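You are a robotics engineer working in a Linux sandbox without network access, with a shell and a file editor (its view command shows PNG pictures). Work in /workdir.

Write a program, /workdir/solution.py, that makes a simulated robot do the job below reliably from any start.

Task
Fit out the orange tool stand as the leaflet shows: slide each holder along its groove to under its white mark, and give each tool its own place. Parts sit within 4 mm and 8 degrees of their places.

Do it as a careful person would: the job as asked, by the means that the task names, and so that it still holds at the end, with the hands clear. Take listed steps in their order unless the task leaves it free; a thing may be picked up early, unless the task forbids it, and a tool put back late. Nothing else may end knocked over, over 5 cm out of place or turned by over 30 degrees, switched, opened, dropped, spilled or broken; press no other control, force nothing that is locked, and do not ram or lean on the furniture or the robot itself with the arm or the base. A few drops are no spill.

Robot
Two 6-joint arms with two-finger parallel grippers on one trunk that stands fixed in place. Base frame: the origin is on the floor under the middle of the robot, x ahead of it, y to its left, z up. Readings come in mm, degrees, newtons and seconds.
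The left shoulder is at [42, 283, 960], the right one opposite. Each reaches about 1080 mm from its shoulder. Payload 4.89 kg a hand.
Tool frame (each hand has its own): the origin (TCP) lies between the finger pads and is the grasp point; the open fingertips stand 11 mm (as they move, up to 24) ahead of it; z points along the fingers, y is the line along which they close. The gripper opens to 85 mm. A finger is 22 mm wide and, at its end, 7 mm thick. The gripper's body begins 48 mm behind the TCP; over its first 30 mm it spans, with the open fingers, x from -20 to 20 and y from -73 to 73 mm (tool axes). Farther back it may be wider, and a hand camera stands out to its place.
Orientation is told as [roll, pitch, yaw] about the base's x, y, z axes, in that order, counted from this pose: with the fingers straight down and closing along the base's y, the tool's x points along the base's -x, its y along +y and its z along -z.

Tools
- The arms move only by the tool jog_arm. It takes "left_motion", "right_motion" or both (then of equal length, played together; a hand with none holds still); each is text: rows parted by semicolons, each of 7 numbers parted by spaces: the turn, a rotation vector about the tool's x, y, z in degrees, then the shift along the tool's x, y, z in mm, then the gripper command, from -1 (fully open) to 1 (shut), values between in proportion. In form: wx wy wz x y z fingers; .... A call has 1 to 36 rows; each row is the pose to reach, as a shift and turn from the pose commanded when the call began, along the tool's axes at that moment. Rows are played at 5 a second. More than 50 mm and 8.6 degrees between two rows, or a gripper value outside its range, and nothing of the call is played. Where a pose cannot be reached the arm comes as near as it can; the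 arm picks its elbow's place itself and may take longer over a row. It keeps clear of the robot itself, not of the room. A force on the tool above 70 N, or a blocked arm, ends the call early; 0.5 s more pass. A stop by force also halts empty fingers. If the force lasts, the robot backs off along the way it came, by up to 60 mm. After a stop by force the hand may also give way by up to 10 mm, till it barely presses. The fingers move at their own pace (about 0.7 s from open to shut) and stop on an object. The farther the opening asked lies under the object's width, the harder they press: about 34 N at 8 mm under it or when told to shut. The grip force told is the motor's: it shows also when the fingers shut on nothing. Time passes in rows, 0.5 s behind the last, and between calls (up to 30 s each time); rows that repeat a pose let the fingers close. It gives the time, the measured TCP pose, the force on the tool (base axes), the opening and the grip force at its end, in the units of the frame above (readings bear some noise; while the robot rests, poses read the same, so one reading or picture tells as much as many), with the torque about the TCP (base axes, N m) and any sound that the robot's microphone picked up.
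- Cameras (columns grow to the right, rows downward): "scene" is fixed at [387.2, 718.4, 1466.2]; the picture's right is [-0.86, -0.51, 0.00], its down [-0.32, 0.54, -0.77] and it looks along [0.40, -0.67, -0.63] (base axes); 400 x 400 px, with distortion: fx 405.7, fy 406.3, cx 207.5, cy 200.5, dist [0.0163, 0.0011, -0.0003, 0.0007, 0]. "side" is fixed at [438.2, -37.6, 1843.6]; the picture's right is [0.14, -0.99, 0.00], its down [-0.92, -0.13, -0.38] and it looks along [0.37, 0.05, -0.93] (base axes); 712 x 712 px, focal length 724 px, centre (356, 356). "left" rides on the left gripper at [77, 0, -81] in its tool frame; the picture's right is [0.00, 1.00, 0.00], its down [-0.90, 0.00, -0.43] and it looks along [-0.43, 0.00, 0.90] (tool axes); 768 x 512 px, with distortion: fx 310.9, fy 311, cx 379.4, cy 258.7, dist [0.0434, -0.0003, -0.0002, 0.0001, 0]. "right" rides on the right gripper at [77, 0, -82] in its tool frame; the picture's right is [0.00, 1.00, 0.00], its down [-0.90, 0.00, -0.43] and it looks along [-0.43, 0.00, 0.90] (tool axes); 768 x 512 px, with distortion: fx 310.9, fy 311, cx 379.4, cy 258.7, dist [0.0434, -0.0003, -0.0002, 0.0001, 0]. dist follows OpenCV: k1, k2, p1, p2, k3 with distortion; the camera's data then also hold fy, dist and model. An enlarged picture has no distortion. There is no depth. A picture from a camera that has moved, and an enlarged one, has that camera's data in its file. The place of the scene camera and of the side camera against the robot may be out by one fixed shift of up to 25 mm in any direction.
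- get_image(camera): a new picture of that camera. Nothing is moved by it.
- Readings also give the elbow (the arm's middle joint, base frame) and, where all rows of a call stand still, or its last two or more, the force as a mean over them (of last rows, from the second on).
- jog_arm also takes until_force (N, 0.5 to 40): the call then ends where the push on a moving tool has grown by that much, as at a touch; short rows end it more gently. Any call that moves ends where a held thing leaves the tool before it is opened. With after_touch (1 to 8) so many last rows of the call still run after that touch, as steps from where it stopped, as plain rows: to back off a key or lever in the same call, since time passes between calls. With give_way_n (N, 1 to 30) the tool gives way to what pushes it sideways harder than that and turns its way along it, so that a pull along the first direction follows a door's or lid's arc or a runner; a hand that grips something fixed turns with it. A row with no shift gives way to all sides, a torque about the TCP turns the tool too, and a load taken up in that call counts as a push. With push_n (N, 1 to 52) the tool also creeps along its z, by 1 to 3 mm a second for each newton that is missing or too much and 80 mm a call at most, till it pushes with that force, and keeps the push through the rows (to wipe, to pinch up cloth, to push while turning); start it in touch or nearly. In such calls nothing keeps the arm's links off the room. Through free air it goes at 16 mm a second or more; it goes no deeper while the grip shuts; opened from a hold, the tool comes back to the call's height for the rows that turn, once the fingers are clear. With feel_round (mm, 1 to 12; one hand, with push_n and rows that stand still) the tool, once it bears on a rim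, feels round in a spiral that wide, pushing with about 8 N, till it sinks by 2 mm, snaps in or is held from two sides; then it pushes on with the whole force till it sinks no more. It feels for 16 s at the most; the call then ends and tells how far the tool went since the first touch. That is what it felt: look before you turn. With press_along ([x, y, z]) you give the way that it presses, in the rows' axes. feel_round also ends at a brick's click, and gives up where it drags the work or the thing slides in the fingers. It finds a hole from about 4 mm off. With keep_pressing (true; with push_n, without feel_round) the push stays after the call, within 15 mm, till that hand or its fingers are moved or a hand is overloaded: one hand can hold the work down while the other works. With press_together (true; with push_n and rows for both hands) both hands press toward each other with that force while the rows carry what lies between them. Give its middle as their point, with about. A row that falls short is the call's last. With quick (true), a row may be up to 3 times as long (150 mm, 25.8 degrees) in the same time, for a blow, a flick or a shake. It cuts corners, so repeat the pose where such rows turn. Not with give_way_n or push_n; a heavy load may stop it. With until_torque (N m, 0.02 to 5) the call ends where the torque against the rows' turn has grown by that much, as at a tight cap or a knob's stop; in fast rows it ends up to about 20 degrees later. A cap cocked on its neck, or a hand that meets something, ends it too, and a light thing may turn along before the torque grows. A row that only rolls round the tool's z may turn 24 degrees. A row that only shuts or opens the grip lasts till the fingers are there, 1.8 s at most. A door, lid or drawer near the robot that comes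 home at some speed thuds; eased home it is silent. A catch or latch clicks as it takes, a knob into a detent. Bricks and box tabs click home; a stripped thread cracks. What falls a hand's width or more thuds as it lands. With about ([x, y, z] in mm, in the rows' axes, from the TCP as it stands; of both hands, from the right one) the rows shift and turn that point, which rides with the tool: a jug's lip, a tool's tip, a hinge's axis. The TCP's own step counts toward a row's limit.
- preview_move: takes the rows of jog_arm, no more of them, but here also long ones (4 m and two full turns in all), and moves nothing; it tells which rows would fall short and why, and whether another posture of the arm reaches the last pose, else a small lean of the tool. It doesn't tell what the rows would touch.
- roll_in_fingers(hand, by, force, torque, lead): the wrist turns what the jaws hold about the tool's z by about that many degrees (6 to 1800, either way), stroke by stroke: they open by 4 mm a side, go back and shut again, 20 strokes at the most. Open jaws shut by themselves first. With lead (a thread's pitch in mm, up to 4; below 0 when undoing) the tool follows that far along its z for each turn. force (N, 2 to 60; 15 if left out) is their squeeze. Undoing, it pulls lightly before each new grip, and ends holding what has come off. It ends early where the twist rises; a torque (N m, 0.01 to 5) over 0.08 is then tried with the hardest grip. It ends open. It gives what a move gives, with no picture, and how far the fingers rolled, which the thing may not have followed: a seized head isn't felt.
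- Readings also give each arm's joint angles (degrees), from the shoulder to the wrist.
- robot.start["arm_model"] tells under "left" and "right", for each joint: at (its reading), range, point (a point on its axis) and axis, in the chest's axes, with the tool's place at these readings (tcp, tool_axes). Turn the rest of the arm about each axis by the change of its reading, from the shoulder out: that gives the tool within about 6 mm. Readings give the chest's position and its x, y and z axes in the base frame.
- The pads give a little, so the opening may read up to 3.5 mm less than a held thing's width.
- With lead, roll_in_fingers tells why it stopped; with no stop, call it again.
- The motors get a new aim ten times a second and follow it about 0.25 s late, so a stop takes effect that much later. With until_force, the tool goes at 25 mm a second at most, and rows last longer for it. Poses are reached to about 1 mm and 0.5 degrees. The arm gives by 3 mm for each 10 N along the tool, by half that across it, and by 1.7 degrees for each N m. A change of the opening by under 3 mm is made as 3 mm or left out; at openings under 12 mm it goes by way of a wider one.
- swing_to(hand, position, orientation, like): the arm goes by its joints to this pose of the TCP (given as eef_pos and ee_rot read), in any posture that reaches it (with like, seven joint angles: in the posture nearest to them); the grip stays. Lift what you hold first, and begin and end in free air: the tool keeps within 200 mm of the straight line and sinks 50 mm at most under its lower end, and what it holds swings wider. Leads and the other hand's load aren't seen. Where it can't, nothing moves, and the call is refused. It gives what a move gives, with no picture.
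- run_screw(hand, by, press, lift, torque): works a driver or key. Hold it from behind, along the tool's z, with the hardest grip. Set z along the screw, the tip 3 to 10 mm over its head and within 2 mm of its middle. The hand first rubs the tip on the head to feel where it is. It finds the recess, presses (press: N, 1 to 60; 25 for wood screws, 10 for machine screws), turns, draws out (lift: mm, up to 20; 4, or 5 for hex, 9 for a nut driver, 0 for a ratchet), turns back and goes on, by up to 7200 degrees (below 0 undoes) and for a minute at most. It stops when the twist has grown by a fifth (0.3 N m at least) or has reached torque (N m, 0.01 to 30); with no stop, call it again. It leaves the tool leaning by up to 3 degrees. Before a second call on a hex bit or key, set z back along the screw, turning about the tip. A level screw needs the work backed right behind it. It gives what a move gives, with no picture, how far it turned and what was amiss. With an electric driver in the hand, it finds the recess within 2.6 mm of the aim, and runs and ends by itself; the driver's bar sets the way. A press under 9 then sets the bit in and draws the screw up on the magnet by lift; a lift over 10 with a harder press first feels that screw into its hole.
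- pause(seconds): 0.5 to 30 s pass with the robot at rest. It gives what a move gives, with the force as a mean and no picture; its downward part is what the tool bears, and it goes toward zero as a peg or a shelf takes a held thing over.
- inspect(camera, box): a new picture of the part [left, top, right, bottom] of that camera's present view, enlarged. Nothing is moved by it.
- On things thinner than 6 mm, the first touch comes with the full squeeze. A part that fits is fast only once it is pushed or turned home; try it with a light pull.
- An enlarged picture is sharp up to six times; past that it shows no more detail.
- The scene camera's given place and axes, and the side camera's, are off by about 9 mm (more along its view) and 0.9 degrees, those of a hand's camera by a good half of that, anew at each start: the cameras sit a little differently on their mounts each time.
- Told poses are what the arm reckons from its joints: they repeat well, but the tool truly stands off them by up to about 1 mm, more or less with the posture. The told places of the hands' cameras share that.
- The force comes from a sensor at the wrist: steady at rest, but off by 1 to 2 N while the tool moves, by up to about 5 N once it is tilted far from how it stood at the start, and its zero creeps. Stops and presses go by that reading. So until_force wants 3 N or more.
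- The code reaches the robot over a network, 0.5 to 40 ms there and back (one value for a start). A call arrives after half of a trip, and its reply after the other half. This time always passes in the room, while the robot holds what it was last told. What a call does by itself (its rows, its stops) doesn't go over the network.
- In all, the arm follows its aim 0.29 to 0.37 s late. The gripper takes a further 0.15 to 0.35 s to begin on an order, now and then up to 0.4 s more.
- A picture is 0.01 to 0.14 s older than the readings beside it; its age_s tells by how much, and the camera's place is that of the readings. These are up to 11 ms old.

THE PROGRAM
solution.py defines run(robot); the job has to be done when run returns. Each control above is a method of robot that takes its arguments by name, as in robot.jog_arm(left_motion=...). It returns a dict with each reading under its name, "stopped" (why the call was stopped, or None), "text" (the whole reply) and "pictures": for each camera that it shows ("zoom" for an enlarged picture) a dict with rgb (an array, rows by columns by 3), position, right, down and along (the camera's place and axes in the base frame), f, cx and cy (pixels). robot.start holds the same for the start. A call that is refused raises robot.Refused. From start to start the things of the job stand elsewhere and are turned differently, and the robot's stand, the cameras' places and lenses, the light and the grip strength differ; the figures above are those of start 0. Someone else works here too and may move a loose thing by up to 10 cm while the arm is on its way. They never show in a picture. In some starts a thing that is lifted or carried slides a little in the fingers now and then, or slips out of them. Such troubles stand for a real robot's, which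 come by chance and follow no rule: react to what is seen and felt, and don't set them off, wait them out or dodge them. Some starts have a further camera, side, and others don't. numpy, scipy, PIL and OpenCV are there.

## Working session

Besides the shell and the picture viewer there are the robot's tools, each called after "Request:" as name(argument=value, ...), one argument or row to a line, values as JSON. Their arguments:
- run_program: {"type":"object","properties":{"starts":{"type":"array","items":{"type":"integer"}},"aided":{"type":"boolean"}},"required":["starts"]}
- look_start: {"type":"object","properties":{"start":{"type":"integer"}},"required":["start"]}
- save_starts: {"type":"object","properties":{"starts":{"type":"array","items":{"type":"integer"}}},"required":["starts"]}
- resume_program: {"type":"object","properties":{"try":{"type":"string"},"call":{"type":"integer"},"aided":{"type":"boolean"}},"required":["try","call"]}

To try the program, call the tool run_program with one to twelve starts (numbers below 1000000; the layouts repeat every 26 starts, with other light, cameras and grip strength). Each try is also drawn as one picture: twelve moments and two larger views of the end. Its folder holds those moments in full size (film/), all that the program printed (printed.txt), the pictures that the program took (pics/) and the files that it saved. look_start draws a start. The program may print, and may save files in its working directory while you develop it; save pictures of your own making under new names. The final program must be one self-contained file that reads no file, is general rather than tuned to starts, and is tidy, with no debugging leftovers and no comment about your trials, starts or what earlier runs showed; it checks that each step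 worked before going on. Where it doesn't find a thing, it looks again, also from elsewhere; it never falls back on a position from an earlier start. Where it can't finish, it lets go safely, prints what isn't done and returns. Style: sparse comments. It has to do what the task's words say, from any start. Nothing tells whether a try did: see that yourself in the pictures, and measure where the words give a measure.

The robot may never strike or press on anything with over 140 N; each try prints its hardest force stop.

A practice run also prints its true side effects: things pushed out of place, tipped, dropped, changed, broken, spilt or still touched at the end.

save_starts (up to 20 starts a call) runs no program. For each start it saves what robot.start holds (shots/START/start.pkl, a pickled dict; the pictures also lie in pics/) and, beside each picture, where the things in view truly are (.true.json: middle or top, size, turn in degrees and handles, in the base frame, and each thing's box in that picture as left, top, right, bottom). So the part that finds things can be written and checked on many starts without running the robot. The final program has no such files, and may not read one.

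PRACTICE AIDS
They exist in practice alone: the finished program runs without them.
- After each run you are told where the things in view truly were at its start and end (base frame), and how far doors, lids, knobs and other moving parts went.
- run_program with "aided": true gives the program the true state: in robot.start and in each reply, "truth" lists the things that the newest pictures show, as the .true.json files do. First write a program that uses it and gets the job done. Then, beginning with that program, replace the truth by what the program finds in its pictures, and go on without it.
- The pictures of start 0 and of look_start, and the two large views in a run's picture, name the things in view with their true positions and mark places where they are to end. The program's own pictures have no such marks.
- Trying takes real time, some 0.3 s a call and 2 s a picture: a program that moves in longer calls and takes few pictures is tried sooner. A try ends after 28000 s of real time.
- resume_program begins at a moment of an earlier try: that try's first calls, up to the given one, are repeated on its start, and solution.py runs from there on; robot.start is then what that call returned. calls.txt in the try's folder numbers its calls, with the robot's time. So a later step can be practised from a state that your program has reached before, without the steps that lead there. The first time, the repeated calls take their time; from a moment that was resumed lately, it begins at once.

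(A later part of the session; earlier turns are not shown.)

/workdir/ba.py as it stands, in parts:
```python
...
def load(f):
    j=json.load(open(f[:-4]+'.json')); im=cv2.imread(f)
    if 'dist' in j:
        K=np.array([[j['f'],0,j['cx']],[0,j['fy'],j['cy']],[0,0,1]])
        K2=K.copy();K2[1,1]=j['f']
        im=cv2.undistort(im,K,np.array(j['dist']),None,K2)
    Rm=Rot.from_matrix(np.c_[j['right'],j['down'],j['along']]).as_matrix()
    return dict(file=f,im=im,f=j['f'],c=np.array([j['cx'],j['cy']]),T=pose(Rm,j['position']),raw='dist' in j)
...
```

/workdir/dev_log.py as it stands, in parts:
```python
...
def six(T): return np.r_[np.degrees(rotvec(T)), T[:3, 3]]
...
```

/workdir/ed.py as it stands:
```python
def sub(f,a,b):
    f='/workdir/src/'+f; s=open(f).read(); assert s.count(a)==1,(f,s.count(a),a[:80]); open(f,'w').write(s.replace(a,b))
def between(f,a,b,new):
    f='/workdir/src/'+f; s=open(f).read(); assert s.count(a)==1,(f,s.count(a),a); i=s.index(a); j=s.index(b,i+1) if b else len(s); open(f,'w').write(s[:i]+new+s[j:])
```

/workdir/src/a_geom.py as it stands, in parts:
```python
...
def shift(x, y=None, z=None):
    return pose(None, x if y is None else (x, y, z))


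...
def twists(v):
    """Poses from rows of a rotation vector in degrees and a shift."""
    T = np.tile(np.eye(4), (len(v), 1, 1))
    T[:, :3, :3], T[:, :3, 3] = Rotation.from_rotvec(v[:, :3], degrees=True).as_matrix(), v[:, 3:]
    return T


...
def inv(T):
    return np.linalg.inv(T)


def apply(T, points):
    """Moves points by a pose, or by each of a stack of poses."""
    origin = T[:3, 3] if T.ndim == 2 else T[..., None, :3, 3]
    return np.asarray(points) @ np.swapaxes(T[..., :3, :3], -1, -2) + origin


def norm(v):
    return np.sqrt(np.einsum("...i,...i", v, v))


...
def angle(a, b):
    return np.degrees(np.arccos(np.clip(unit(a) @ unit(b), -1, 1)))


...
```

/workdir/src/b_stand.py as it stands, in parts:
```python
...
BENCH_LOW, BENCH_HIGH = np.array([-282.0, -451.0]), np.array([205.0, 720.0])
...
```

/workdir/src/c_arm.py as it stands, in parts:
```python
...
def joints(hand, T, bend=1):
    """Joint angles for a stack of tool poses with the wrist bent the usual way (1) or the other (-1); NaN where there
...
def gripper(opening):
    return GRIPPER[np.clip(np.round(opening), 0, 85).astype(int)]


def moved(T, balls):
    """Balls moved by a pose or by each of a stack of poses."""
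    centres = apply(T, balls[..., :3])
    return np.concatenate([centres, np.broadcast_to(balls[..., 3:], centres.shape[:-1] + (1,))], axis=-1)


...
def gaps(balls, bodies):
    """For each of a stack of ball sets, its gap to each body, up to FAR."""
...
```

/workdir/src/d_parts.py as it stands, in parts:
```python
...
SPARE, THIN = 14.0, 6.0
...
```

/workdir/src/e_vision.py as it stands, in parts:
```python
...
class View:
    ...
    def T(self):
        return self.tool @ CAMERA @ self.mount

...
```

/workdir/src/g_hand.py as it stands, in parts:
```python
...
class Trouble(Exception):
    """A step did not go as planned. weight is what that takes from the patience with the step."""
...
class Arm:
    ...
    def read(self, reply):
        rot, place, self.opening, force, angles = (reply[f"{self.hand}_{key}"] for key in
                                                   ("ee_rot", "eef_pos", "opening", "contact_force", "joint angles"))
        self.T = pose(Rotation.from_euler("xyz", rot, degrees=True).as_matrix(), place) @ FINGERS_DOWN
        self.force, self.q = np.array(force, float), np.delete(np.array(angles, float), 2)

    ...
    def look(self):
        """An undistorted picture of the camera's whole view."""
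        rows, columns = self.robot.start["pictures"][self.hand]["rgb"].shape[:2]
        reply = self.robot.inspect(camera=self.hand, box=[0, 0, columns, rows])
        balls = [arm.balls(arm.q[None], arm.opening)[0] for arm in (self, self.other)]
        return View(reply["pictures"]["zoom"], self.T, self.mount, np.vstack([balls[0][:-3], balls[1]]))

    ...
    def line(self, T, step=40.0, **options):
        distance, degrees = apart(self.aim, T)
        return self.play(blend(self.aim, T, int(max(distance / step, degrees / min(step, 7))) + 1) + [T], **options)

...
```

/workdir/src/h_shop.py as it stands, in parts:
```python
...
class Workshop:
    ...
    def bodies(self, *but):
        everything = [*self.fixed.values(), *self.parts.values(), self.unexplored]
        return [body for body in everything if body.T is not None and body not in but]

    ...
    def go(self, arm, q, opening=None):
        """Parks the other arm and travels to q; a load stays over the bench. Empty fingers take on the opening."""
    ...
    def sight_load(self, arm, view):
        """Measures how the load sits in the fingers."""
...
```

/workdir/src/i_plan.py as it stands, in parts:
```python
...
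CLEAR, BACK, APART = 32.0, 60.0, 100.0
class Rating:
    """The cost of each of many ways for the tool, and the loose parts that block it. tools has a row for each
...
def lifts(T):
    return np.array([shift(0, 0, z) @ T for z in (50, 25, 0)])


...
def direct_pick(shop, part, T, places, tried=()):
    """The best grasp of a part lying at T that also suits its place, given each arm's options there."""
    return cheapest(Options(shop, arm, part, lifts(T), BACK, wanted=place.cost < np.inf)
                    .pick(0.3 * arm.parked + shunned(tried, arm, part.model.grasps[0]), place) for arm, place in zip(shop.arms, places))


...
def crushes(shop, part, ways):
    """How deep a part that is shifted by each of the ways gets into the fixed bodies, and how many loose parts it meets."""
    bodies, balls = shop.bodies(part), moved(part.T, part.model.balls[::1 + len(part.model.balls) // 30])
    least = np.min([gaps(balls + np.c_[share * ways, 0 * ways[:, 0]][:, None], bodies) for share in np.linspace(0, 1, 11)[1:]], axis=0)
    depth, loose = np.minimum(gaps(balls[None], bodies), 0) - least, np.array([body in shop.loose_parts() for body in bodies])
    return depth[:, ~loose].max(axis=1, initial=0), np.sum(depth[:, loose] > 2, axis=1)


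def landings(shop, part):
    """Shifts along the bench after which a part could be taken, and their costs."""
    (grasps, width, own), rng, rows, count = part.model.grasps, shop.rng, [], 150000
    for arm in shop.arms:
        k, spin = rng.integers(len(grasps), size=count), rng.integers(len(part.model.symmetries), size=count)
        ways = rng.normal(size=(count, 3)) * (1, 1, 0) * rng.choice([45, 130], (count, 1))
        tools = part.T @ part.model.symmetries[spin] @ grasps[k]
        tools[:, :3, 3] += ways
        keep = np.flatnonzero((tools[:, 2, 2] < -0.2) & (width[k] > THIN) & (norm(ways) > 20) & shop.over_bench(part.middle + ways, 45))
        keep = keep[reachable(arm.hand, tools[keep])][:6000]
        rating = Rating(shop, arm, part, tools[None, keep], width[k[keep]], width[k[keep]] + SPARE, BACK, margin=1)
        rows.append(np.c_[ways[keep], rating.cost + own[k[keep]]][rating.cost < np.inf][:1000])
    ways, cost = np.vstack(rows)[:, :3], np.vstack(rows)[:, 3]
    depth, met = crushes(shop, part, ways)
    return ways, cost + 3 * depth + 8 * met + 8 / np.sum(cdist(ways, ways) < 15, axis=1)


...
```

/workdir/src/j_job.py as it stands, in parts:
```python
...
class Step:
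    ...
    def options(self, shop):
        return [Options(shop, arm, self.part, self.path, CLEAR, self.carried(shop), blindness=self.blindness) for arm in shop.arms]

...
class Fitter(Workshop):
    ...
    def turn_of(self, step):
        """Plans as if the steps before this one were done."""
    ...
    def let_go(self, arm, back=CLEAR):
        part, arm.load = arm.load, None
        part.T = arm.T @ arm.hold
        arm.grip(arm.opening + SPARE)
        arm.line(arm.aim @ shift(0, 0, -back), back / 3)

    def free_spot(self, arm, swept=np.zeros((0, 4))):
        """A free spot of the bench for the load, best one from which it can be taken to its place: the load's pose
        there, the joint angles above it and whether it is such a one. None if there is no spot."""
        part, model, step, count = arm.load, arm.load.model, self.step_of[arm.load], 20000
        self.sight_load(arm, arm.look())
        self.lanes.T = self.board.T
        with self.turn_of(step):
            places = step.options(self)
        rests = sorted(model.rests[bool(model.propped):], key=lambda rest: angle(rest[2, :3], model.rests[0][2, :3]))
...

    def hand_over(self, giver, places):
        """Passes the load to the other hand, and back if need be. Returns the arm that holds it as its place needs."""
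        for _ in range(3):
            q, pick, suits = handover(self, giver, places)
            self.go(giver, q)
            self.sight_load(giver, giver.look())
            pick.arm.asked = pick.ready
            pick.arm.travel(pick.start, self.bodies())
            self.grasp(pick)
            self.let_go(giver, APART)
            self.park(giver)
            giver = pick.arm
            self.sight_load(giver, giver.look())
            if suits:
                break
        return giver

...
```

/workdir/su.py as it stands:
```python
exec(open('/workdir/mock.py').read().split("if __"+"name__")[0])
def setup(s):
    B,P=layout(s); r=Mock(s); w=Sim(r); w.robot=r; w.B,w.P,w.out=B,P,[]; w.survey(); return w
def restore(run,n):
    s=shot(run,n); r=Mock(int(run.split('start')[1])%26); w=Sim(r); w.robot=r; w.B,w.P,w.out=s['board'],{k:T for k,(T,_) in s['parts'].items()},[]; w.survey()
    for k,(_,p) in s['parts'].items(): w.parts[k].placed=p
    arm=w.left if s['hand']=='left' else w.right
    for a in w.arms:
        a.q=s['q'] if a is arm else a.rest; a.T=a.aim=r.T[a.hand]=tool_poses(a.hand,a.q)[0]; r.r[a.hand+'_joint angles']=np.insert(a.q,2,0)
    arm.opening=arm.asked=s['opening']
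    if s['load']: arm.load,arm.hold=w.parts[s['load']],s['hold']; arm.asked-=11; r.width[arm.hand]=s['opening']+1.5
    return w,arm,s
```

```bash
cd /workdir && cat src/d_parts.py src/c_arm.py; cat mock.py
```

```text
# ---------------------------------------------------------------- the parts
# A holder's frame has the stand's axes when it hangs, and starts at the lower edge of its back plate.

NECK, PEG_HEIGHT, HOLE_DEPTH, HOLE_PITCH = 35.8, 14.0, -27.5, 38.0
SPARE, THIN = 14.0, 6.0


def hung(name, y):
    """A holder's pose in the stand's frame when it hangs in its groove."""
    return shift(0, y, MARKS[name][1] - NECK - 0.65) @ turn(EY, -1.45)


def tongue(width):
    y = (-width / 2, width / 2)
    return [box((-1.6, 0), y, (0, NECK + 1.6)), box((-1.6, 7.9), y, (NECK, NECK + 1.6)), box((6.3, 7.9), y, (NECK, 51.5))]


def rack_shape(height, bore):
    holes = [(ring(bore, z) + (HOLE_DEPTH, y, 0), normal)
             for y in (-HOLE_PITCH, 0, HOLE_PITCH) for z, normal in ((height, EZ), (0, -EZ))]
    return Shape([box((-45.6, -1.6), (-56, 56), (0, height)), *tongue(70)], holes)


def pocket_shape():
    body = Solid(np.vstack([outline((-43.6, -1.6), (-31, 31), z, 4) for z in (0, 31.7)]))
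    return Shape([body, *tongue(50)], [(outline((-41.2, -4), (-28.6, 28.6), 31.7, 1.6), EZ)])


def peg_shape():
    axis = shift(0, 0, PEG_HEIGHT) @ turn(EY, -90)
    return Shape([lathe((6.5, 1.6), (6.5, 54), frame=axis), lathe((6.5, 52), (8.5, 54), (8.5, 59), (5, 61.8), frame=axis),
                  *tongue(34)], spacing=2)


def centre_shape(*head):
    return Shape([lathe((5, 0), (6, 1.5), (7, 40))] + [lathe(*profile) for profile in head], spacing=2)


def tool_shape(*shaft):
    handle = lathe((8, 11.2), (12.3, 20), (12.3, 66), (8.5, 74), sides=6)
    return Shape([handle, lathe((7.75, 0), (7.75, 11.2)), lathe(*shaft, sides=12)])


def cork_shape(radius=3.0):
    inner = np.array([14, 25, 33]) - radius
    signs = np.array(list(itertools.product((-1, 1), repeat=3)))
    bulge = unit(np.array([p for p in itertools.product((0, 0.45, 1), repeat=3) if max(p) == 1]))
    body = Solid(np.vstack([sign * (inner + radius * bulge) for sign in signs]))
    ridges = [(np.array([a, b]) * inner + radius * unit(a + b), unit(a + b))
              for a, b in itertools.combinations(signs, 2) if a @ b == 1]
    return Shape([body], ridges)


def ring_shape(outer, inner, thickness):
    z = thickness / 2
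    return Shape([lathe((outer, -z), (outer, z), sides=36)], [(ring(inner, z), EZ), (ring(inner, -z), -EZ)])


def spins(count, *flips):
    """The turns about z, and the half turns about other axes, that leave a part as it was."""
    turns = [turn(EZ, 360 * k / count) for k in range(count)]
    return np.array(turns + [T @ turn(axis, 180) for axis in flips for T in turns])


class Model:
    """A kind of part. paint is its colour against the bench's and the spread of that, seen at the core points;
    bare metal has two more such pairs for when it has fallen over and mirrors the ceiling or the board.
    It is laid out with the direction down downward, if propped in a stand then so far over the bench.
    A grip is a middle, a closing axis, a width and a cost. walls is the shape of a hollow part as fingers meet it."""

    def __init__(self, shape, paint, core, down, grips, symmetries=spins(1), propped=0, walls=None):
        self.shape, self.paint, self.core, self.grips = shape, np.reshape(paint, (-1, 2, 3)), np.array(core, float), grips
        self.symmetries, self.balls, self.walls = symmetries, shape.balls(), walls or shape
        self.round, self.propped = len(symmetries) >= 24, propped
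        self.balance = np.average(self.balls[:, :3], axis=0, weights=self.balls[:, 3] ** 2)
        self.rests = self.resting_poses(down)
        self.rests[0][2, 3] += propped

    def resting_poses(self, down):
        """The poses in which it can stay on the bench with its core over the origin, the usual one first."""
        hull = ConvexHull(self.shape.extent)
        planes, (a, b, c) = hull.equations, np.swapaxes(hull.points[hull.simplices], 0, 1)
        feet = self.balance - (planes @ np.r_[self.balance, 1])[:, None] * planes[:, :3]
        steady = planes[((feet @ planes[:, :3].T + planes[:, 3]).max(axis=1) < 0.3) & (norm(np.cross(b - a, c - a)) > 4), :3]
        downs = [min(steady, key=lambda normal: angle(normal, down)) if np.max(steady @ down) > 0.99 else down]
        for normal in steady:
            if np.max(self.symmetries[:, :3, :3] @ normal @ np.transpose(downs)) < 0.96:
                downs.append(normal)
        turns = [swing(normal, -EZ) for normal in downs]
        return [shift(*-apply(T, self.core).mean(axis=0)[:2], -apply(T, self.shape.extent)[:, 2].min()) @ T for T in turns]

    def steady(self, T):
        """Whether a pose is one of resting firmly in the usual way."""
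        return not self.propped and np.max(T[2, :3] @ self.symmetries[:, :3, :3] @ self.rests[0][2, :3]) > 0.9995

    def outlines(self):
        """For each of DIRECTIONS, evenly picked edge points that show from there, and the edges' directions."""
        rows = []
        for direction in DIRECTIONS:
            index = self.shape.visible(self.shape.middle + 300 * direction)
            length = np.cumsum(self.shape.weight[index] * norm(np.cross(self.shape.along[index], direction)))
            rows.append(index[np.searchsorted(length, (np.arange(40) + 0.5) / 40 * length[-1])])
        return self.shape.points[rows].astype(np.float32), self.shape.along[rows].astype(np.float32)

    def grasps(self):
        """Tool poses in the part's frame, one of each symmetric set, with their widths and costs."""
        rows, known = [], set()
        x, z = np.meshgrid(np.arange(-10, 11, 2.0), np.arange(-35, 0, 2.0))
        for middle, axis, width, cost in self.grips:
            pads = np.array([np.c_[x.ravel(), np.full(x.size, y), z.ravel() + fingertip(width)] for y in (-width / 2, width / 2)])
            hand = np.vstack([gripper(width + 4), gripper(width + SPARE), moved(shift(0, 0, -20), gripper(width + SPARE))])
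            for tilt, spin, depth in itertools.product(range(0, 360, 15), (0, 180), (1, 4, 7.5, 12, 17)):
                T = shift(middle) @ swing(EY, axis) @ turn(EY, tilt) @ turn(EZ, spin) @ shift(0, 0, depth - fingertip(width))
                key = min(map(tuple, (self.symmetries @ T)[:, :3].reshape(-1, 12).round(2)))
                touch = min(self.walls.distance(apply(T, pads)) < 1.5, key=sum)
                if key not in known and sum(touch) > 17 and np.min(self.walls.distance(apply(T, hand[:, :3])) - hand[:, 3]) > 0.5:
                    weak = 60 / sum(touch) + (5 / z.ravel()[touch].mean()) ** 4
                    rows.append((T, width, cost + weak + 4 * (1 - self.in_sight(inv(T), width)) ** 2))
                known.add(key)
        return tuple(map(np.array, zip(*rows)))

    def lifting_costs(self):
        """The grasps' costs, raised for those that do not come from above when the part rests as usual."""
        grasps, _, own = self.grasps
        down = -self.rests[0][2, :3] @ self.symmetries[:, :3, :3]
        steep = np.max(grasps[:, :3, 2] @ down.T - np.abs(grasps[:, :3, 1] @ down.T), axis=1)
        return own + 12 * np.maximum(0.6 - steep, 0)

    def in_sight(self, hold, width):
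        """The share of the part's outline that the camera of the hand that holds it sees."""
        eye = CAMERA[:3, 3]
        side = np.argmax(DIRECTIONS @ (apply(inv(hold), eye) - self.shape.middle))
        points = apply(hold, self.outlines[0][side])
        local = apply(inv(CAMERA), points)
        seen = np.all(np.abs(local[:, :2]) < local[:, 2:] * (1.15, 0.75), axis=1) & ~behind(gripper(width)[:-3], eye, points)
        return np.mean(seen & ~self.shape.hides(apply(inv(hold), eye), self.outlines[0][side]))


def directions(count):
    z, a = np.linspace(-1, 1, 2 * count + 1)[1::2], 2.39996 * np.arange(count)
    return np.c_[np.sqrt(1 - z * z) * np.cos(a), np.sqrt(1 - z * z) * np.sin(a), z]


DIRECTIONS = directions(120)


def rack_model(height, bore, paint):
    grips = [((-23.6, side * y, height / 2), EX, 44, 0) for y in (47, 51) for side in (-1, 1)]
    grips += [((-30, y, height / 2), EZ, height, 1) for y in (-44, -19, 19, 44)]
    grips += [((-0.8, 0, 40), EY, 70, 3), ((-18.85, 0, height - 2), EX, 53.5, 2)]
    grips += [((7.1, y, 47), EX, 1.6, 8) for y in (-30, 0, 30)]
    return Model(rack_shape(height, bore), paint, [(-30, y, 12) for y in (-47, -19, 19, 47)], -EZ, grips)


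def pocket_model(paint):
    sides = [box((x, x + 2.4), (-31, 31), (0, 31.7)) for x in (-43.6, -4)] + [box((-43.6, -1.6), (y, y + 2.4), (0, 31.7)) for y in (-31, 28.6)]
    grips = [((-25, 0, 18), EY, 62, 0), ((-21.8, 0, 15), EX, 43.6, 1), ((-17.85, 0, 30), EX, 51.5, 2)]
    grips += [((-42.4, y, 27), EX, 2.4, 6) for y in (-14, 0, 14)] + [((-25, y, 27), EY, 2.4, 6) for y in (-29.8, 29.8)]
    return Model(pocket_shape(), paint, [(-24, y, 16) for y in (-15, 0, 15)], -EZ, grips,
                 walls=plain(*sides, *tongue(50), box((-43.6, -1.6), (-31, 31), (0, 4))))


def centre_model(paint, width, levels, *head):
    grips = [((0, 0, z), EY, width, 0) for z in levels] + [((0, 0, 24), EY, 13.2, 1)]
    return Model(centre_shape(*head), paint, [(0, 0, 50), (0, 0, 60)], -EZ, grips, spins(24))


def tool_model(paint, *shaft):
    grips = [((0, 0, z), EX, 24.6, cost) for z, cost in ((36, 0), (50, 0), (22, 3), (66, 3))] + [((0, 0, 3), EX, 15.5, 6)]
    grips += [((0, 0, z), EX, 2 * shaft[0][0] - 0.5, 10) for z in (-14, -32)]
    return Model(tool_shape(*shaft), paint, [(0, 0, z) for z in (25, 40, 55)], -EY, grips, spins(6))


def models():
    wood = (0, 0.085, 0.075), (0.3, 0.035, 0.04)
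    return {
        "red tool": tool_model([(-0.8, 0.92, -0.15), (0.4, 0.25, 0.12)], (2, 0), (2, -50), (0.3, -60)),
        "green tool": tool_model([(0, -0.7, 0.2), (0.35, 0.2, 0.15)], (2.25, 0), (2.25, -65), (0.3, -75)),
        "blue tool": tool_model([(-0.35, -0.52, -0.78), (0.35, 0.15, 0.15)], (3, 0), (1.6, -85)),
        "tape": Model(ring_shape(38, 25, 24), [(0.1, 0, 0.5), (0.5, 0.08, 0.25)], ring(31.5, 0, 8), -EZ,
                      [((0, 0, 0), EY, 76, 0)], spins(24, EX)),
        "disc": Model(ring_shape(50, 13, 12), [(-0.8, 0.25, 0.04), (0.5, 0.15, 0.08)], ring(35, 0, 8), -EX,
                      [((0, y, 0), EZ, 12, 0) for y in (28, 33)], spins(24), 5.5),
        "gold centre": centre_model([(-0.35, 0.16, 0.7), (0.45, 0.14, 0.25)], 24.8, (63,), [(10.4, 40), (10.4, 60)],
                                    [(10.4, 58), (12.4, 60), (12.4, 70)], [(2, 70), (0.3, 75)]),
        "walnut rack": rack_model(27.7, 7.6, [(-0.8, 0.07, -0.11), (0.4, 0.06, 0.08)]),
        "pocket": pocket_model([(-0.7, -0.13, -0.22), (0.4, 0.08, 0.12)]),
        "beech rack": rack_model(21.7, 4.5, wood),
        "cork block": Model(cork_shape(), wood,
                            [(0, y, z) for y in (-10, 10) for z in (-15, 15)], -EX,
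                            [((0, 0, z), axis, width, 0) for z in (5, 19) for axis, width in ((EY, 50), (EX, 28))]
                            + [((0, 0, 0), EZ, 66, 0)], spins(2, EX)),
        "black centre": centre_model([(-1.2, -0.04, -0.11), (0.45, 0.08, 0.1)], 21.8, (54,),
                                     [(10.9, 40), (10.9, 63.7), (8, 67)], [(8, 66), (8, 74)], [(2, 74), (0.3, 79)]),
        "silver centre": centre_model([(-0.43, -0.03, -0.09), (0.25, 0.07, 0.09), (0.2, -0.14, -0.27), (0.35, 0.07, 0.07),
                                       (-0.3, 0.1, -0.16), (0.25, 0.13, 0.08)], 24, (50, 56), [(12, 40), (12, 60), (0.3, 80)]),
        "peg": Model(peg_shape(), wood, [(x, 0, PEG_HEIGHT) for x in (-22, -36, -50)], -EZ,
                     [((-30, 0, PEG_HEIGHT), axis, 13, 0) for axis in (EY, EZ)] + [((-0.8, 0, 28), EY, 34, 2)])}


class Part(Body):
    def __init__(self, name, model):
        super().__init__(name, model.shape)
        self.model, self.last_seen, self.tenants = model, None, []
        self.placed = self.examined = False

    @property
    def contents(self):
        return [part for part in self.tenants if part.placed]

    def move(self, T):
        for part in self.contents:
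            part.T = T @ inv(self.T) @ part.T
        self.T = T

    @property
    def middle(self):
        return apply(self.T, self.shape.middle)

    def off(self, T):
        """How far it is from a pose, in mm and degrees, whichever way round it may be."""
        degrees = min(apart(self.T @ S, T)[1] for S in self.model.symmetries)
        if len(self.model.symmetries) >= 6:
            degrees = min(angle(self.T[:3, :3] @ S[:3, 2], T[:3, 2]) for S in self.model.symmetries)
        return norm(self.middle - apply(T, self.shape.middle)), degrees


# ---------------------------------------------------------------- the arms
# Joint angles are reckoned for the left arm; the right one is its mirror image.

SHOULDER = np.array([60.0, 420.0, 960.0])
JOINT_LOW = np.array([-100.0, -60, 9, -60, -158, -172])
JOINT_HIGH = np.array([110.0, 108, 158, 268, 158, 172])
LEAST_BEND = 16.0
FLIP = {"left": np.eye(4), "right": np.diag([1.0, -1, 1, 1])}
FINGERS_DOWN = pose(np.diag([-1.0, 1, -1]))
CAMERA = shift(77, 0, -81) @ turn(EY, -25.45) @ turn(EZ, 90)
WIDE_OPEN = 85.0


def chain(q):
    """For rows of joint angles: elbow, forearm's end, wrist, the elbow's axis and the tool's pose."""
    q1, q2, q3, q4, q5, q6 = np.radians(q).T[..., None]
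    u, v = np.cos(q1) * EX - np.sin(q1) * EY, np.sin(q1) * EX + np.cos(q1) * EY
    elbow = SHOULDER + 425 * (np.sin(q2) * u + np.cos(q2) * EZ)
    end = elbow + 392 * (np.sin(q2 + q3) * u + np.cos(q2 + q3) * EZ)
    a = q2 + q3 - q4
    w = np.cos(a) * u - np.sin(a) * EZ
    wrist = end - 134 * v + 100 * w
    z = -np.sin(q5) * (np.sin(a) * u + np.cos(a) * EZ) - np.cos(q5) * v
    x = np.sin(q6) * np.cross(z, w) - np.cos(q6) * w
    T = np.tile(np.eye(4), (len(q), 1, 1))
    T[:, :3] = np.stack([x, np.cross(z, x), z, wrist + 242 * z], axis=-1)
    return elbow, end, wrist, v, T


def tool_poses(hand, q):
    return FLIP[hand] @ chain(np.atleast_2d(q))[-1] @ FLIP[hand]


def joints(hand, T, bend=1):
    """Joint angles for a stack of tool poses with the wrist bent the usual way (1) or the other (-1); NaN where there
    are none."""
    T = FLIP[hand] @ np.reshape(T, (-1, 4, 4)) @ FLIP[hand]
    x, z = T[:, :3, 0], T[:, :3, 2]
    wrist = T[:, :3, 3] - 242 * z - SHOULDER
    with np.errstate(invalid="ignore"):
        q1 = -np.arctan2(wrist[:, 1], wrist[:, 0]) - np.arcsin(134 / norm(wrist[:, :2]))
        u = np.c_[np.cos(q1), -np.sin(q1), 0 * q1]
        q5 = bend * np.arccos(np.sum(z * np.cross(u, EZ), axis=1))
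        a = np.arctan2(-bend * np.sum(z * u, axis=1), -bend * z[:, 2])
        w = np.cos(a)[:, None] * u - np.sin(a)[:, None] * EZ
        q6 = np.arctan2(np.sum(x * np.cross(z, w), axis=1), -np.sum(x * w, axis=1))
        end = wrist - 100 * w
        out, up = np.sum(end * u, axis=1), end[:, 2]
        q3 = np.arccos((out ** 2 + up ** 2 - 425 ** 2 - 392 ** 2) / (2 * 425 * 392))
        q2 = np.arctan2(out, up) - np.arctan2(392 * np.sin(q3), 425 + 392 * np.cos(q3))
        q = np.degrees(np.c_[q1, q2, q3, (q2 + q3 - a + 1.2) % (2 * np.pi) - 1.2, q5, q6])
        q[~np.all((q >= JOINT_LOW) & (q <= JOINT_HIGH), axis=1) | (np.abs(q[:, 4]) < LEAST_BEND)] = np.nan
    return q


def reachable(hand, T):
    return ~np.isnan(joints(hand, T)[:, 0]) | ~np.isnan(joints(hand, T, -1)[:, 0])


def strain(q):
    """Grows from 0 toward 1 as a joint nears its limit or the arm or its wrist stretches out."""
    room = np.minimum(q - JOINT_LOW, JOINT_HIGH - q) / (10, 8, 25, 10, 15, 6)
    return np.clip(1 - np.minimum(room.min(axis=-1), (np.abs(q[..., 4]) - LEAST_BEND) / 15), 0, 1)


def fingertip(opening):
    return np.sqrt(57.5 ** 2 - (opening / 2 - 5.7) ** 2) - 33


def gripper_balls(opening):
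    """The gripper with its camera as rows of x, y, z and radius."""
    y, tip = opening / 2, fingertip(opening)
    outer, knuckle = (y + 19, tip - 51), (56 + 0.07 * opening, -64 - 0.27 * opening)
    links = [((y + 3.75, tip - 3.75), (y + 3.75, tip - 34), 7, (-7.3, -2.4, 2.4, 7.3), 3.75),
             ((y + 0.6, tip - 0.6), (y + 6.9, tip - 0.6), 2, (-10.4, 0, 10.4), 0.6),
             ((y + 9, tip - 12.5), outer, 6, (-6, 0, 6), 6.5),
             ((13.2, -77.5), (y + 7.5, tip - 44.5), 5, (-13, 0, 13), 6.5),
             (outer, knuckle, 4, (-4, 4), 9), (knuckle, (34, -86), 3, (0,), 12)]
    rows = [(x, side * b, c, r) for start, end, count, across, r in links
            for b, c in np.linspace(start, end, count) for x in across for side in (-1, 1)]
    rows += [(0, b, -69, 20) for b in (-20, 0, 20)] + [(0, 0, c, 39) for c in (-108, -128, -150)]
    return np.array(rows + [(84, 0, -98, 24), (57, 0, -113, 22), (-44, 0, -105, 25)])


GRIPPER, FINGER_BALLS = np.array([gripper_balls(w) for w in np.arange(86.0)]), 104


def gripper(opening):
    return GRIPPER[np.clip(np.round(opening), 0, 85).astype(int)]


def moved(T, balls):
    """Balls moved by a pose or by each of a stack of poses."""
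    centres = apply(T, balls[..., :3])
    return np.concatenate([centres, np.broadcast_to(balls[..., 3:], centres.shape[:-1] + (1,))], axis=-1)


def arm_balls(hand, q):
    """The links of the arm for rows of joint angles, from the shoulder out."""
    elbow, end, wrist, v, T = chain(q)
    z, knee = T[:, :3, 2], end - 134 * v
    links = [(SHOULDER - 138 * v, elbow - 138 * v, 7, 64), (elbow - 70 * v, elbow, 2, 62),
             (elbow - 7 * v, 1.04 * end - 0.04 * elbow - 7 * v, 11, 55), (end + 14 * v, knee, 5, 44),
             (1.22 * knee - 0.22 * wrist, wrist, 4, 44), (wrist - 22 * z, wrist + 68 * z, 4, 43)]
    centres = np.concatenate([np.linspace(a, b, n, axis=1) for a, b, n, _ in links], axis=1)
    radii = np.concatenate([np.full(n, r) for _, _, n, r in links])
    return np.dstack([centres * np.diag(FLIP[hand])[:3], np.tile(radii, (len(q), 1))])


def ball_gaps(a, b):
    """The least gap between two sets of balls, for each of a stack of them."""
    return (norm(a[..., None, :3] - b[..., None, :, :3]) - a[..., None, 3] - b[..., None, :, 3]).min(axis=(-1, -2))


FAR = 30.0


class Body:
    """A shape and, once it has been seen, its pose in the base frame."""

    def __init__(self, name, shape, T=None):
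        self.name, self.shape, self.T = name, shape, T


def gaps(balls, bodies):
    """For each of a stack of ball sets, its gap to each body, up to FAR."""
    result = np.full((len(balls), len(bodies)), FAR)
    if not balls.size:
        return result
    reach = balls[..., 3:] + FAR
    low, high = balls[..., :3] - reach, balls[..., :3] + reach
    lowest, highest = low.min(axis=1), high.max(axis=1)
    for k, body in enumerate(bodies):
        extent = apply(body.T, body.shape.extent)
        a, b = extent.min(0), extent.max(0)
        rows = np.flatnonzero(np.all((lowest < b) & (highest > a), axis=1))
        if len(rows):
            i, j = np.nonzero(low[rows, :, 2] < b[2])
            i = rows[i]
            near = np.all((low[i, j] < b) & (high[i, j] > a), axis=1)
            i, j = i[near], j[near]
            np.minimum.at(result[:, k], i, body.shape.distance(apply(inv(body.T), balls[i, j, :3])) - balls[i, j, 3])
    return result
exec(open('/workdir/lib.py').read())
class Mock:
    def __init__(self,s=0):
        self.start=pickle.load(open(f'/workdir/shots/{s}/start.pkl','rb')); self.r={k:v for k,v in self.start.items() if k!='pictures'}; self.width={h:0 for h in HANDS}; self.rows=0; self.calls=0; self.bad=[]
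        self.T={h:pose(Rotation.from_euler('xyz',self.r[h+'_ee_rot'],degrees=True).as_matrix(),self.r[h+'_eef_pos'])@FINGERS_DOWN for h in HANDS}
    def jog_arm(self,**k):
        h='left' if 'left_motion' in k else 'right'; rows=np.array([list(map(float,r.split())) for r in k[h+'_motion'].split(';')]); self.rows+=len(rows)+2.5; self.calls+=1
        P=self.T[h]@twists(rows[:,:6]); prev=self.T[h]
        for T in P:
            d,a=apart(prev,T); prev=T
            if d>50 or a>8.6: raise RuntimeError(f'row too long {d} {a}')
        q=joints(h,P,np.sign(self.r[h+'_joint angles'][5]))
        if np.isnan(q).any():
            global LEAST_BEND; LEAST_BEND-=1; q=joints(h,P,np.sign(self.r[h+'_joint angles'][5])); LEAST_BEND+=1
        if np.isnan(q).any(): self.bad.append('unreachable')
        T=self.T[h]=P[-1]; r=self.r
        r[h+'_eef_pos']=T[:3,3]; r[h+'_ee_rot']=Rotation.from_matrix((T@inv(FINGERS_DOWN))[:3,:3]).as_euler('xyz',degrees=True)
        if not np.isnan(q[-1,0]): r[h+'_joint angles']=np.insert(q[-1],2,0)
        o=42.5*(1-rows[-1,6]); r[h+'_opening']=max(o,self.width[h]-1.5); r['stopped']=None
        return r
    class Refused(Exception): pass
    def swing_to(self,hand,position,orientation,like):
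        r=self.r; self.calls+=1; self.rows+=10; self.swings=getattr(self,'swings',0)+1
        r[hand+'_eef_pos'],r[hand+'_ee_rot'],r[hand+'_joint angles']=position,orientation,like; self.T[hand]=tool_poses(hand,np.delete(like,2))[0]; r['stopped']=None; return r
def layout(s):
    P={}; pegs=['inner peg','outer peg']
    for n,T in true_poses(s):
        if n=='peg':
            if any(apart(P[k],T)[0]<5 for k in P if 'peg' in k): continue
            n=pegs.pop(0)
        P[n]=T
    return true_stand(s),P
class Sim(Fitter):
    def survey(self):
        for b in self.fixed.values(): b.T=self.B
        for n,p in self.parts.items(): p.T=self.P.get(n)
        self.choose_rests()
    def confirm(self,*a): pass
    def sight_load(self,arm,v): arm.load.T=arm.T@arm.hold
    def sight_board(self,v,near): return self.board.T
    def sight_holder(self,v,h,near): return h.T
    def check(self,step):
        if isinstance(step,Hang): step.part.move(self.board.T@hung(step.part.name,(inv(self.board.T)@step.part.T)[1,3]))
    def lose(self,p): self.out.append(f'~{p.name.split()[0]}{apply(inv(self.B),p.middle)[:2].astype(int)}')
    def seek(self,p): raise Trouble(f'no {p.name}')
    def grasp(self,p):
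        self.robot.width[p.arm.hand]=p.width; self.out.append(f'{"H" if p.arm.other.load else p.part.name.split()[0]}:{p.arm.hand[0]}{p.cost:.0f}{"f" if p.arm.q[4]<0 else ""}'); super().grasp(p)
    def let_go(self,arm,*a):
        self.robot.width[arm.hand]=0; super().let_go(arm,*a)
        if arm.q[4]<0: self.out.append('f')
    def set_down(self,arm,*a):
        p=arm.load; super().set_down(arm,*a); self.out.append(f'>{apply(inv(self.B),p.middle)[:2].astype(int)}')
    def recover(self,t): self.out.append('?'+str(t)[4:40]+'?'); super().recover(t)
    def push(self,*a):
        super().push(*a); self.out.append('push')
Arm.look=lambda *a,**k: None
Arm.feel=lambda self,d: self.line(shift(45*d)@self.aim)
def _lower(self,shop,arm):
    tool=self.sight(shop,arm); arm.reach(tool(shift(0,0,self.depth+6)@self.place)); arm.line(tool(self.place),5)
Lower.deliver=_lower
def simulate(B,P,tag):
    global print
    r=Mock(tag if isinstance(tag,int) else 0); w=Sim(r); w.robot=r; w.B,w.P,w.out=B,P,[]; t=time.time(); _p=print
    print=lambda *a: w.out.append('!!'+str(a[0]).split('because')[-1]) if 'is not up' not in a[0] else None
    try: w.fit_out()
    except Trouble as e: w.out.append('CRASH '+str(e))
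    finally:
        print=_p; print(tag,f'{time.time()-t:.0f}s sim{r.rows/5:.0f} calls{r.calls}',' '.join(w.out),set(r.bad) or '', 'LEFT',[n for n,p in w.parts.items() if not p.placed],flush=True)
    return w
if __name__=='__main__':
    for s in map(int,sys.argv[1:]): simulate(*layout(s),s)
```

```bash
cd /workdir && sed -n 160,168p runs/039_start1/log.txt | cut -c1-100; cat > t57.py <<'E'
exec(open('/workdir/su.py').read())
w,arm,s=restore('039_start1',int(sys.argv[1]))
part=arm.load; count=20000; self=w; self.lanes.T=self.board.T
print(six(arm.hold), [six(r) for r in part.model.rests], part.shape.radius, arm.opening)
for rest in part.model.rests:
    low, high = BENCH_LOW + part.shape.radius + 12, (120, 500)
    spots = np.c_[np.zeros((count, 2)), self.rng.uniform(-180, 180, count), self.rng.uniform(low, high, (count, 2)), np.zeros(count)]
    spots = self.board.T @ twists(spots) @ rest @ part.model.symmetries[self.rng.integers(len(part.model.symmetries), size=count)]
    spots = spots[~np.isnan(joints(arm.hand, spots @ inv(arm.hold))[:, 0])]; print(len(spots)); spots=spots[:1500]
    tools=spots@inv(arm.hold)
    print('down', (tools[:,2,2]<-0.3).sum())
    for o in (arm.opening, arm.opening+SPARE):
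        b=moved(tools,gripper(o)); h=(b[...,2]-b[...,3]).min(1)-self.board.T[2,3]; print(np.unique(h.round(1)))
E
python3 t57.py $(sed -n 160,168p runs/039_start1/log.txt | grep -o "look [0-9]*" | head -1 | cut -d' ' -f2)
```

```text
[169 t522 c230]   hold [ 0.29  0.04 -0.14  0.78  0.15 -1.1 ] 38 0.68 best 0.69/51
[169 t522 c231]  set_down
[169 t522 c231]   ! set_down there is no room to put the blue tool down
[169 t522 c231]   ! nudge there is no room to put the blue tool down
[169 t522 c231] RESULT failed there is no room to put the blue tool down
[170 t522 c231]    look 55 l
[170 t522 c231]   hold [-0.04 -0.04  0.01 -0.44 -0.02  0.52] 2 0.68 best 0.69/51
[170 t522 c232]  set_down
[170 t522 c232]   ! set_down there is no room to put the blue tool down
[-100.53  101.87  -41.23  -31.67    0.12   53.81] [array([90.  , -0.  ,  0.  ,  0.  , 40.  , 10.65]), array([  0., 180.,   0.,  -0.,   0.,  74.])] 79.95311125903731 25.1
3324
down 1356
[-89.2 -87.5 -19.9 -18.3   1. ]
[-89.2 -87.5 -19.5 -19.4 -18.7 -18.6   1.8]
0
down 0
[]
[]
```

```bash
cd /workdir && cat > /tmp/e.py <<'E'
from ed import *
between('j_job.py', '    def free_spot(', '    def hand_over(', '''    def seats(self, arm, spots):
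        """The tool's poses that set the load down at the spots, raised where the fingers would scrape, and by how much."""
        tools = spots @ inv(arm.hold)
        fingers = moved(tools, np.vstack([gripper(arm.opening), gripper(arm.opening + SPARE)]))
        rise = np.maximum(3 - gaps(fingers, [self.fixed["bench"]])[:, 0], 0)
        tools[:, 2, 3] += rise
        return tools, rise

    def free_spot(self, arm, swept=np.zeros((0, 4))):
        """A free spot of the bench for the load, best one from which it can be taken to its place: the load's pose
        there, the joint angles above it and whether it is such a one. None if there is no spot."""
        part, model, step, count = arm.load, arm.load.model, self.step_of[arm.load], 20000
        self.sight_load(arm, arm.look())
        self.lanes.T = self.board.T
        with self.turn_of(step):
            places = step.options(self)
        rests = sorted(model.rests[bool(model.propped):], key=lambda rest: angle(rest[2, :3], model.rests[0][2, :3]))
        low, swept = BENCH_LOW + part.shape.radius + 12, swept[swept[:, 2] - swept[:, 3] < self.board.T[2, 3] + 100]
        bends = np.sign(arm.q[4]) * np.array([1, -1])
        for drop, bend, lanes, rest in itertools.product((3, 25), bends, ([self.lanes], []), rests):
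            spots = self.board.T @ twists(self.rng.uniform((0, 0, -180, *low, 0), (0, 0, 180, 120, 500, 0), (count, 6)))
            spots = spots @ rest @ model.symmetries[self.rng.integers(len(model.symmetries), size=count)]
            tools = spots @ inv(arm.hold)
            spots = spots[(tools[:, 2, 2] < 0.1) & ~np.isnan(joints(arm.hand, tools, bend)[:, 0])][:3000]
            balls = moved(spots, model.balls[::1 + len(model.balls) // 40] + (0, 0, 0, 25))
            room = gaps(balls, self.bodies(part, self.fixed["bench"]) + lanes).min(axis=1) + 25
            free = norm(apply(spots, [part.shape.middle]) - swept[:, :3]) - swept[:, 3] - part.shape.radius
            room = np.minimum(room, free.min(axis=1, initial=200) + 5)
            tools, rise = self.seats(arm, spots)
            keep = np.flatnonzero((room > 10) & (rise < drop))[:800]
            rating = Rating(self, arm, part, lifts(tools[keep]), arm.opening, arm.opening + SPARE, CLEAR, bends=[bend])
            cost = rating.cost + 3 * (1 - room[keep] / 55) ** 2 + 20 * rating.blocked.any(axis=1) + rise[keep] / 3
            best = []
            for i in np.argsort(cost + self.rng.uniform(0, 1, len(cost)))[:24]:
                if cost[i] < 20:
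                    with self.turn_of(step):
                        onward = direct_pick(self, part, spots[keep[i]], places)
                    best.append((onward is None, cost[i] + (onward.cost if onward else 0), i))
            if best:
                useless, _, i = min(best)
                return spots[keep[i]], rating.q[0, i], not useless

    def set_down(self, arm, spot):
        if spot is None:
            raise Trouble(f"there is no room to put the {arm.load.name} down")
        part, (T, above, _) = arm.load, spot
        self.go(arm, above)
        self.sight_load(arm, arm.look())
        seat = self.seats(arm, T[None])[0][0]
        arm.line(shift(0, 0, 7) @ seat, 5, until_force=5)
        arm.line(shift(0, 0, -2) @ seat, 0.6, until_force=3)
        self.let_go(arm)
        part.T = T

''')
sub('i_plan.py', '''    depth, met = crushes(shop, part, ways)
    return ways, cost + 3 * depth + 8 * met + 8 / np.sum(cdist(ways, ways) < 15, axis=1)''',
'''    depth, met = crushes(shop, part, ways)
    cost += 3 * depth + 8 * met + 8 / np.sum(cdist(ways, ways) < 15, axis=1)
    return ways[depth < 12], cost[depth < 12]''')
E
cat ed.py; PYTHONPATH=. python3 /tmp/e.py; cat > t58.py <<'E'
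exec(open('/workdir/su.py').read())
w,arm,s=restore('039_start1',55)
arm.pick=None
t=time.time(); r=w.free_spot(arm); print(time.time()-t, r and (six(inv(w.board.T)@r[0]), r[1:], w.seats(arm,r[0][None])[1]))
E
python3 t58.py; cat t56.py
```

```text
def sub(f,a,b):
    f='/workdir/src/'+f; s=open(f).read(); assert s.count(a)==1,(f,s.count(a),a[:80]); open(f,'w').write(s.replace(a,b))
def between(f,a,b,new):
    f='/workdir/src/'+f; s=open(f).read(); assert s.count(a)==1,(f,s.count(a),a); i=s.index(a); j=s.index(b,i+1) if b else len(s); open(f,'w').write(s[:i]+new+s[j:])
2.3367981910705566 (array([  82.08,  -43.74,  -43.74, -131.34,  455.29,   10.65]), (array([ -3.62,  46.11, 102.22, 189.6 , 111.42,  21.64]), True), array([2.02]))
exec(open('/workdir/su.py').read())
def desc(w,s):
    if not s: return None
    L=inv(w.B)@s.tools; tip=(lambda T: apply(T@s.rake.hold,s.rake.part.shape.low[2]*EZ)) if s.rake else (lambda T: apply(T,fingertip(0)*EZ))
    return f"cost {s.cost:.1f} way {(s.way@w.B[:3,:3]).round()} tip {tip(L[1]).round()}->{tip(L[4]).round()} tcp {L[1][:3,3].round()} z {L[1][:3,2].round(2)} rake {s.rake and -(L[1]@s.rake.hold)[:3,2].round(2)} q3 {s.q[:,2].min():.0f} {[b.name for b in s.blockers]}"
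def show(w,part,tag):
    t=time.time(); ways,costs=landings(w,part); t1=time.time()
    print(tag,part.name,apply(inv(w.B),part.middle).round(),len(ways),f'{t1-t:.1f}s', len(ways) and [((ways[i]@w.B[:3,:3]).round(),costs[i].round(1)) for i in np.argsort(costs+norm(ways)/3)[:3]],flush=True)
    if not len(ways): return
    out=[]
    for rk in False,True:
      for arm in w.arms:
        t=time.time(); picks=list(rakes(w,arm,part)) if rk else []
        if rk and not picks: continue
        s=stroke(w,arm,part,ways,costs,picks); out.append(s)
        print('  ',arm.hand,len(picks),f'{time.time()-t:.1f}s',desc(w,s),flush=True)
      if any(out): break
    return cheapest(out)
if __name__=='__main__':
  for s,name,upto in (15,'gold centre',3),(24,'walnut rack',2),(5,'silver centre',5),(1,'silver centre',5):
    if sys.argv[1:] and str(s) not in sys.argv: continue
    w=setup(s); part=w.parts[name]
    for st in w.steps[:upto]: st.part.T,st.part.placed=st.goal,True
    show(w,part,s)
```

```bash
cd /workdir && grep -v "jog\|swing" runs/039_start5/log.txt | cut -c1-150 | awk '/ look /{next}1' | sed -n 1,110p
```

```text
[34 t83 c11]    find red tool 0.58
[34 t83 c13]    find green tool 0.64
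[34 t83 c15]    find blue tool 0.63
[34 t83 c16]    find tape 0.64
[34 t83 c18]    find disc 0.46
[34 t83 c19]    find gold centre 0.57
[34 t83 c20]    find walnut rack 0.64
[34 t83 c23]    find pocket 0.66
[34 t83 c25]    find beech rack 0.64
[34 t83 c27]    find cork block 0.67
[34 t83 c27]    find black centre 0.74
[34 t83 c27]    find silver centre 0.21
[34 t83 c29]    find silver centre 0.21
[34 t83 c30]    find inner peg 0.66
[34 t83 c32]    find inner peg 0.66
[44 t136 c34]    find silver centre 0.16
[44 t136 c36]    find silver centre 0.21
[44 t136 c37]    find silver centre 0.16
[44 t136 c39]    find silver centre 0.21
[44 t136 c40]    find silver centre 0.16
[44 t136 c42]    find silver centre 0.21
[44 t136 c44]    find silver centre 0.16
[44 t136 c45]    find silver centre 0.21
[44 t136 c45] survey [ -0.    -0.     0.03 928.49  99.77 739.41] [ 0.05  0.16 -0.24  2.32  6.43  7.93] [-0.23 -0.2   0.16 -2.55 -0.81 -1.34] 
     red tool [737.92 142.7  751.07]
     green tool [818.01 273.72 750.68]
     blue tool [759.85 199.9  750.69]
     tape [ 906.02 -285.54  751.13]
     disc [ 833.   -265.52  794.86]
     gold centre [888.92 171.58 778.16]
     walnut rack [987.   463.52 765.46]
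     pocket [ 940.   -185.    764.56]
     beech rack [783.5  410.93 765.24]
     cork block [ 753.96 -163.79  754.15]
     black centre [862.36 600.17 779.26]
     silver centre None
     inner peg [738.82 -72.3  763.13]
     outer peg [838.94 -38.17 762.29]
[44 t136 c45]  seek silver centre
[46 t152 c46]    find silver centre 0.46
[52 t164 c49]    find silver centre 0.10
[54 t171 c51]    find silver centre 0.32
[60 t181 c54]    find silver centre 0.29
[62 t187 c56]    find silver centre 0.32
[68 t198 c59]    find silver centre 0.21
[70 t204 c62]    find silver centre 0.52
[77 t222 c65]    find silver centre 0.48
[88 t259 c70]    find silver centre 0.18
[90 t265 c73]    find silver centre 0.19
[90 t265 c80]    find silver centre 0.32
[98 t292 c83]    find silver centre 0.06
[100 t298 c87]    find silver centre 0.15
[102 t304 c91]    find silver centre 0.15
[104 t311 c95]    find silver centre 0.15
[106 t319 c99]    find silver centre 0.15
[106 t319 c107]    find silver centre 0.29
[112 t338 c110]    find silver centre 0.10
[112 t338 c110]  found silver centre [906.76 238.19 766.51] [ 49.95 155.12  71.35 -31.94 110.87  54.2 ]
[112 t338 c122]  take silver centre left cost 12.9 w 13.2 z [ 0.51 -0.69 -0.51] x [-0.29 -0.7   0.65]
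[114 t358 c122]    find silver centre 0.13
[114 t358 c122]   ! confirm the silver centre is gone
[114 t358 c122]   ! take the silver centre is gone
[114 t358 c122] RESULT failed the silver centre is gone
[114 t358 c122]  seek silver centre
[116 t362 c122]    find silver centre 0.31
[122 t370 c126]    find silver centre 0.30
[124 t376 c127]    find silver centre 0.19
[124 t376 c131]    find silver centre 0.27
[130 t392 c135]    find silver centre 0.34
[133 t402 c136]    find silver centre 0.12
[133 t402 c140]    find silver centre 0.14
[135 t412 c142]    find silver centre 0.33
[141 t424 c146]    find silver centre 0.25
[143 t430 c148]    find silver centre 0.31
[149 t443 c151]    find silver centre 0.11
[151 t452 c154]    find silver centre 0.22
[151 t452 c160]    find silver centre 0.28
[157 t470 c163]    find silver centre 0.16
[160 t485 c166]    find silver centre 0.51
[168 t507 c169]    find silver centre 0.57
[168 t507 c169]  found silver centre [963.06 268.71 779.46] [  0.     0.     0.91  34.65 168.92   0.05]
[168 t507 c173]  nudge silver centre [  0.     0.     0.91  34.65 168.92   0.05]
[168 t507 c180]   stroke left None
[168 t507 c180]   stroke right None
[168 t507 c187]   stroke left cost -10.0 way [32. 28. -0.] tip [ 22. 155.  56.]->[ 38. 168.  56.] z [ 0.41  0.18 -0.89] rake [-0.35  0.16 -0.92] []
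[168 t507 c193]   stroke right None
[168 t507 c193]  take blue tool left cost 2.6 w 24.6 z [ 0.71  0.04 -0.71] x [0.71 0.04 0.71]
[172 t547 c194]    find blue tool 0.71
[172 t547 c194]   confirm blue tool [ 0.15  0.16 -0.01 -0.39 -0.39 -0.06] 0.77
[179 t557 c194]   grasped left 24.8 [ 0.1  0.6 -1.8]
[179 t557 c194]   held 24.8 [ 0.1  0.6 -1.8]
[180 t557 c194]   hold [ 0.15  4.88  0.94 -4.28  0.02  2.57] 2 0.77 best 0.77/147
[180 t557 c200]   stroke left None
[183 t574 c200]   hold [-0.61 -5.17 -0.91  3.99 -0.3  -1.83] 2 0.77 best 0.79/70
[189 t584 c200]   hold [ 0.22 -0.55  0.03  0.09  0.1   0.13] 2 0.79 best 0.79/90
[189 t584 c201]  set_down
[191 t592 c202]   hold [ 0.85  3.75  0.82 -3.7   0.31  2.59] 2 0.75 best 0.75/146
[193 t599 c202]   let_go blue tool [-208.52  390.14    9.7 ]
[195 t602 c202]   put blue tool [717.41 485.72 750.05] [  31.35  109.13  109.13 -207.98  390.7    10.65]
[195 t602 c202]  seek silver centre
[197 t605 c202]    find silver centre 0.72
[203 t614 c206]    find silver centre 0.69
[203 t614 c206]  found silver centre [1002.64  281.7   751.32] [-120.13  -30.27 -123.17   36.17  169.59   12.05]
[203 t614 c209]  nudge silver centre [-120.13  -30.27 -123.17   36.17  169.59   12.05]
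[203 t614 c218]   stroke left None
[203 t614 c218]   stroke right None
[203 t614 c225]   stroke left cost -26.6 way [ 72. 136.  -0.] tip [ 74. 158.  15.]->[218. 426.  15.] z [ 0.65 -0.1  -0.76] rake [ 0.38 -0.77 -0.51] []
[203 t614 c225]  take blue tool left cost 3.9 w 24.6 z [-0.37 -0.6  -0.71] x [-0.38 -0.6   0.71]
[205 t639 c225]    find blue tool 0.42
[205 t639 c225]   confirm blue tool [ 0.3   0.21 -0.2   0.02 -0.28 -0.37] 0.76
```

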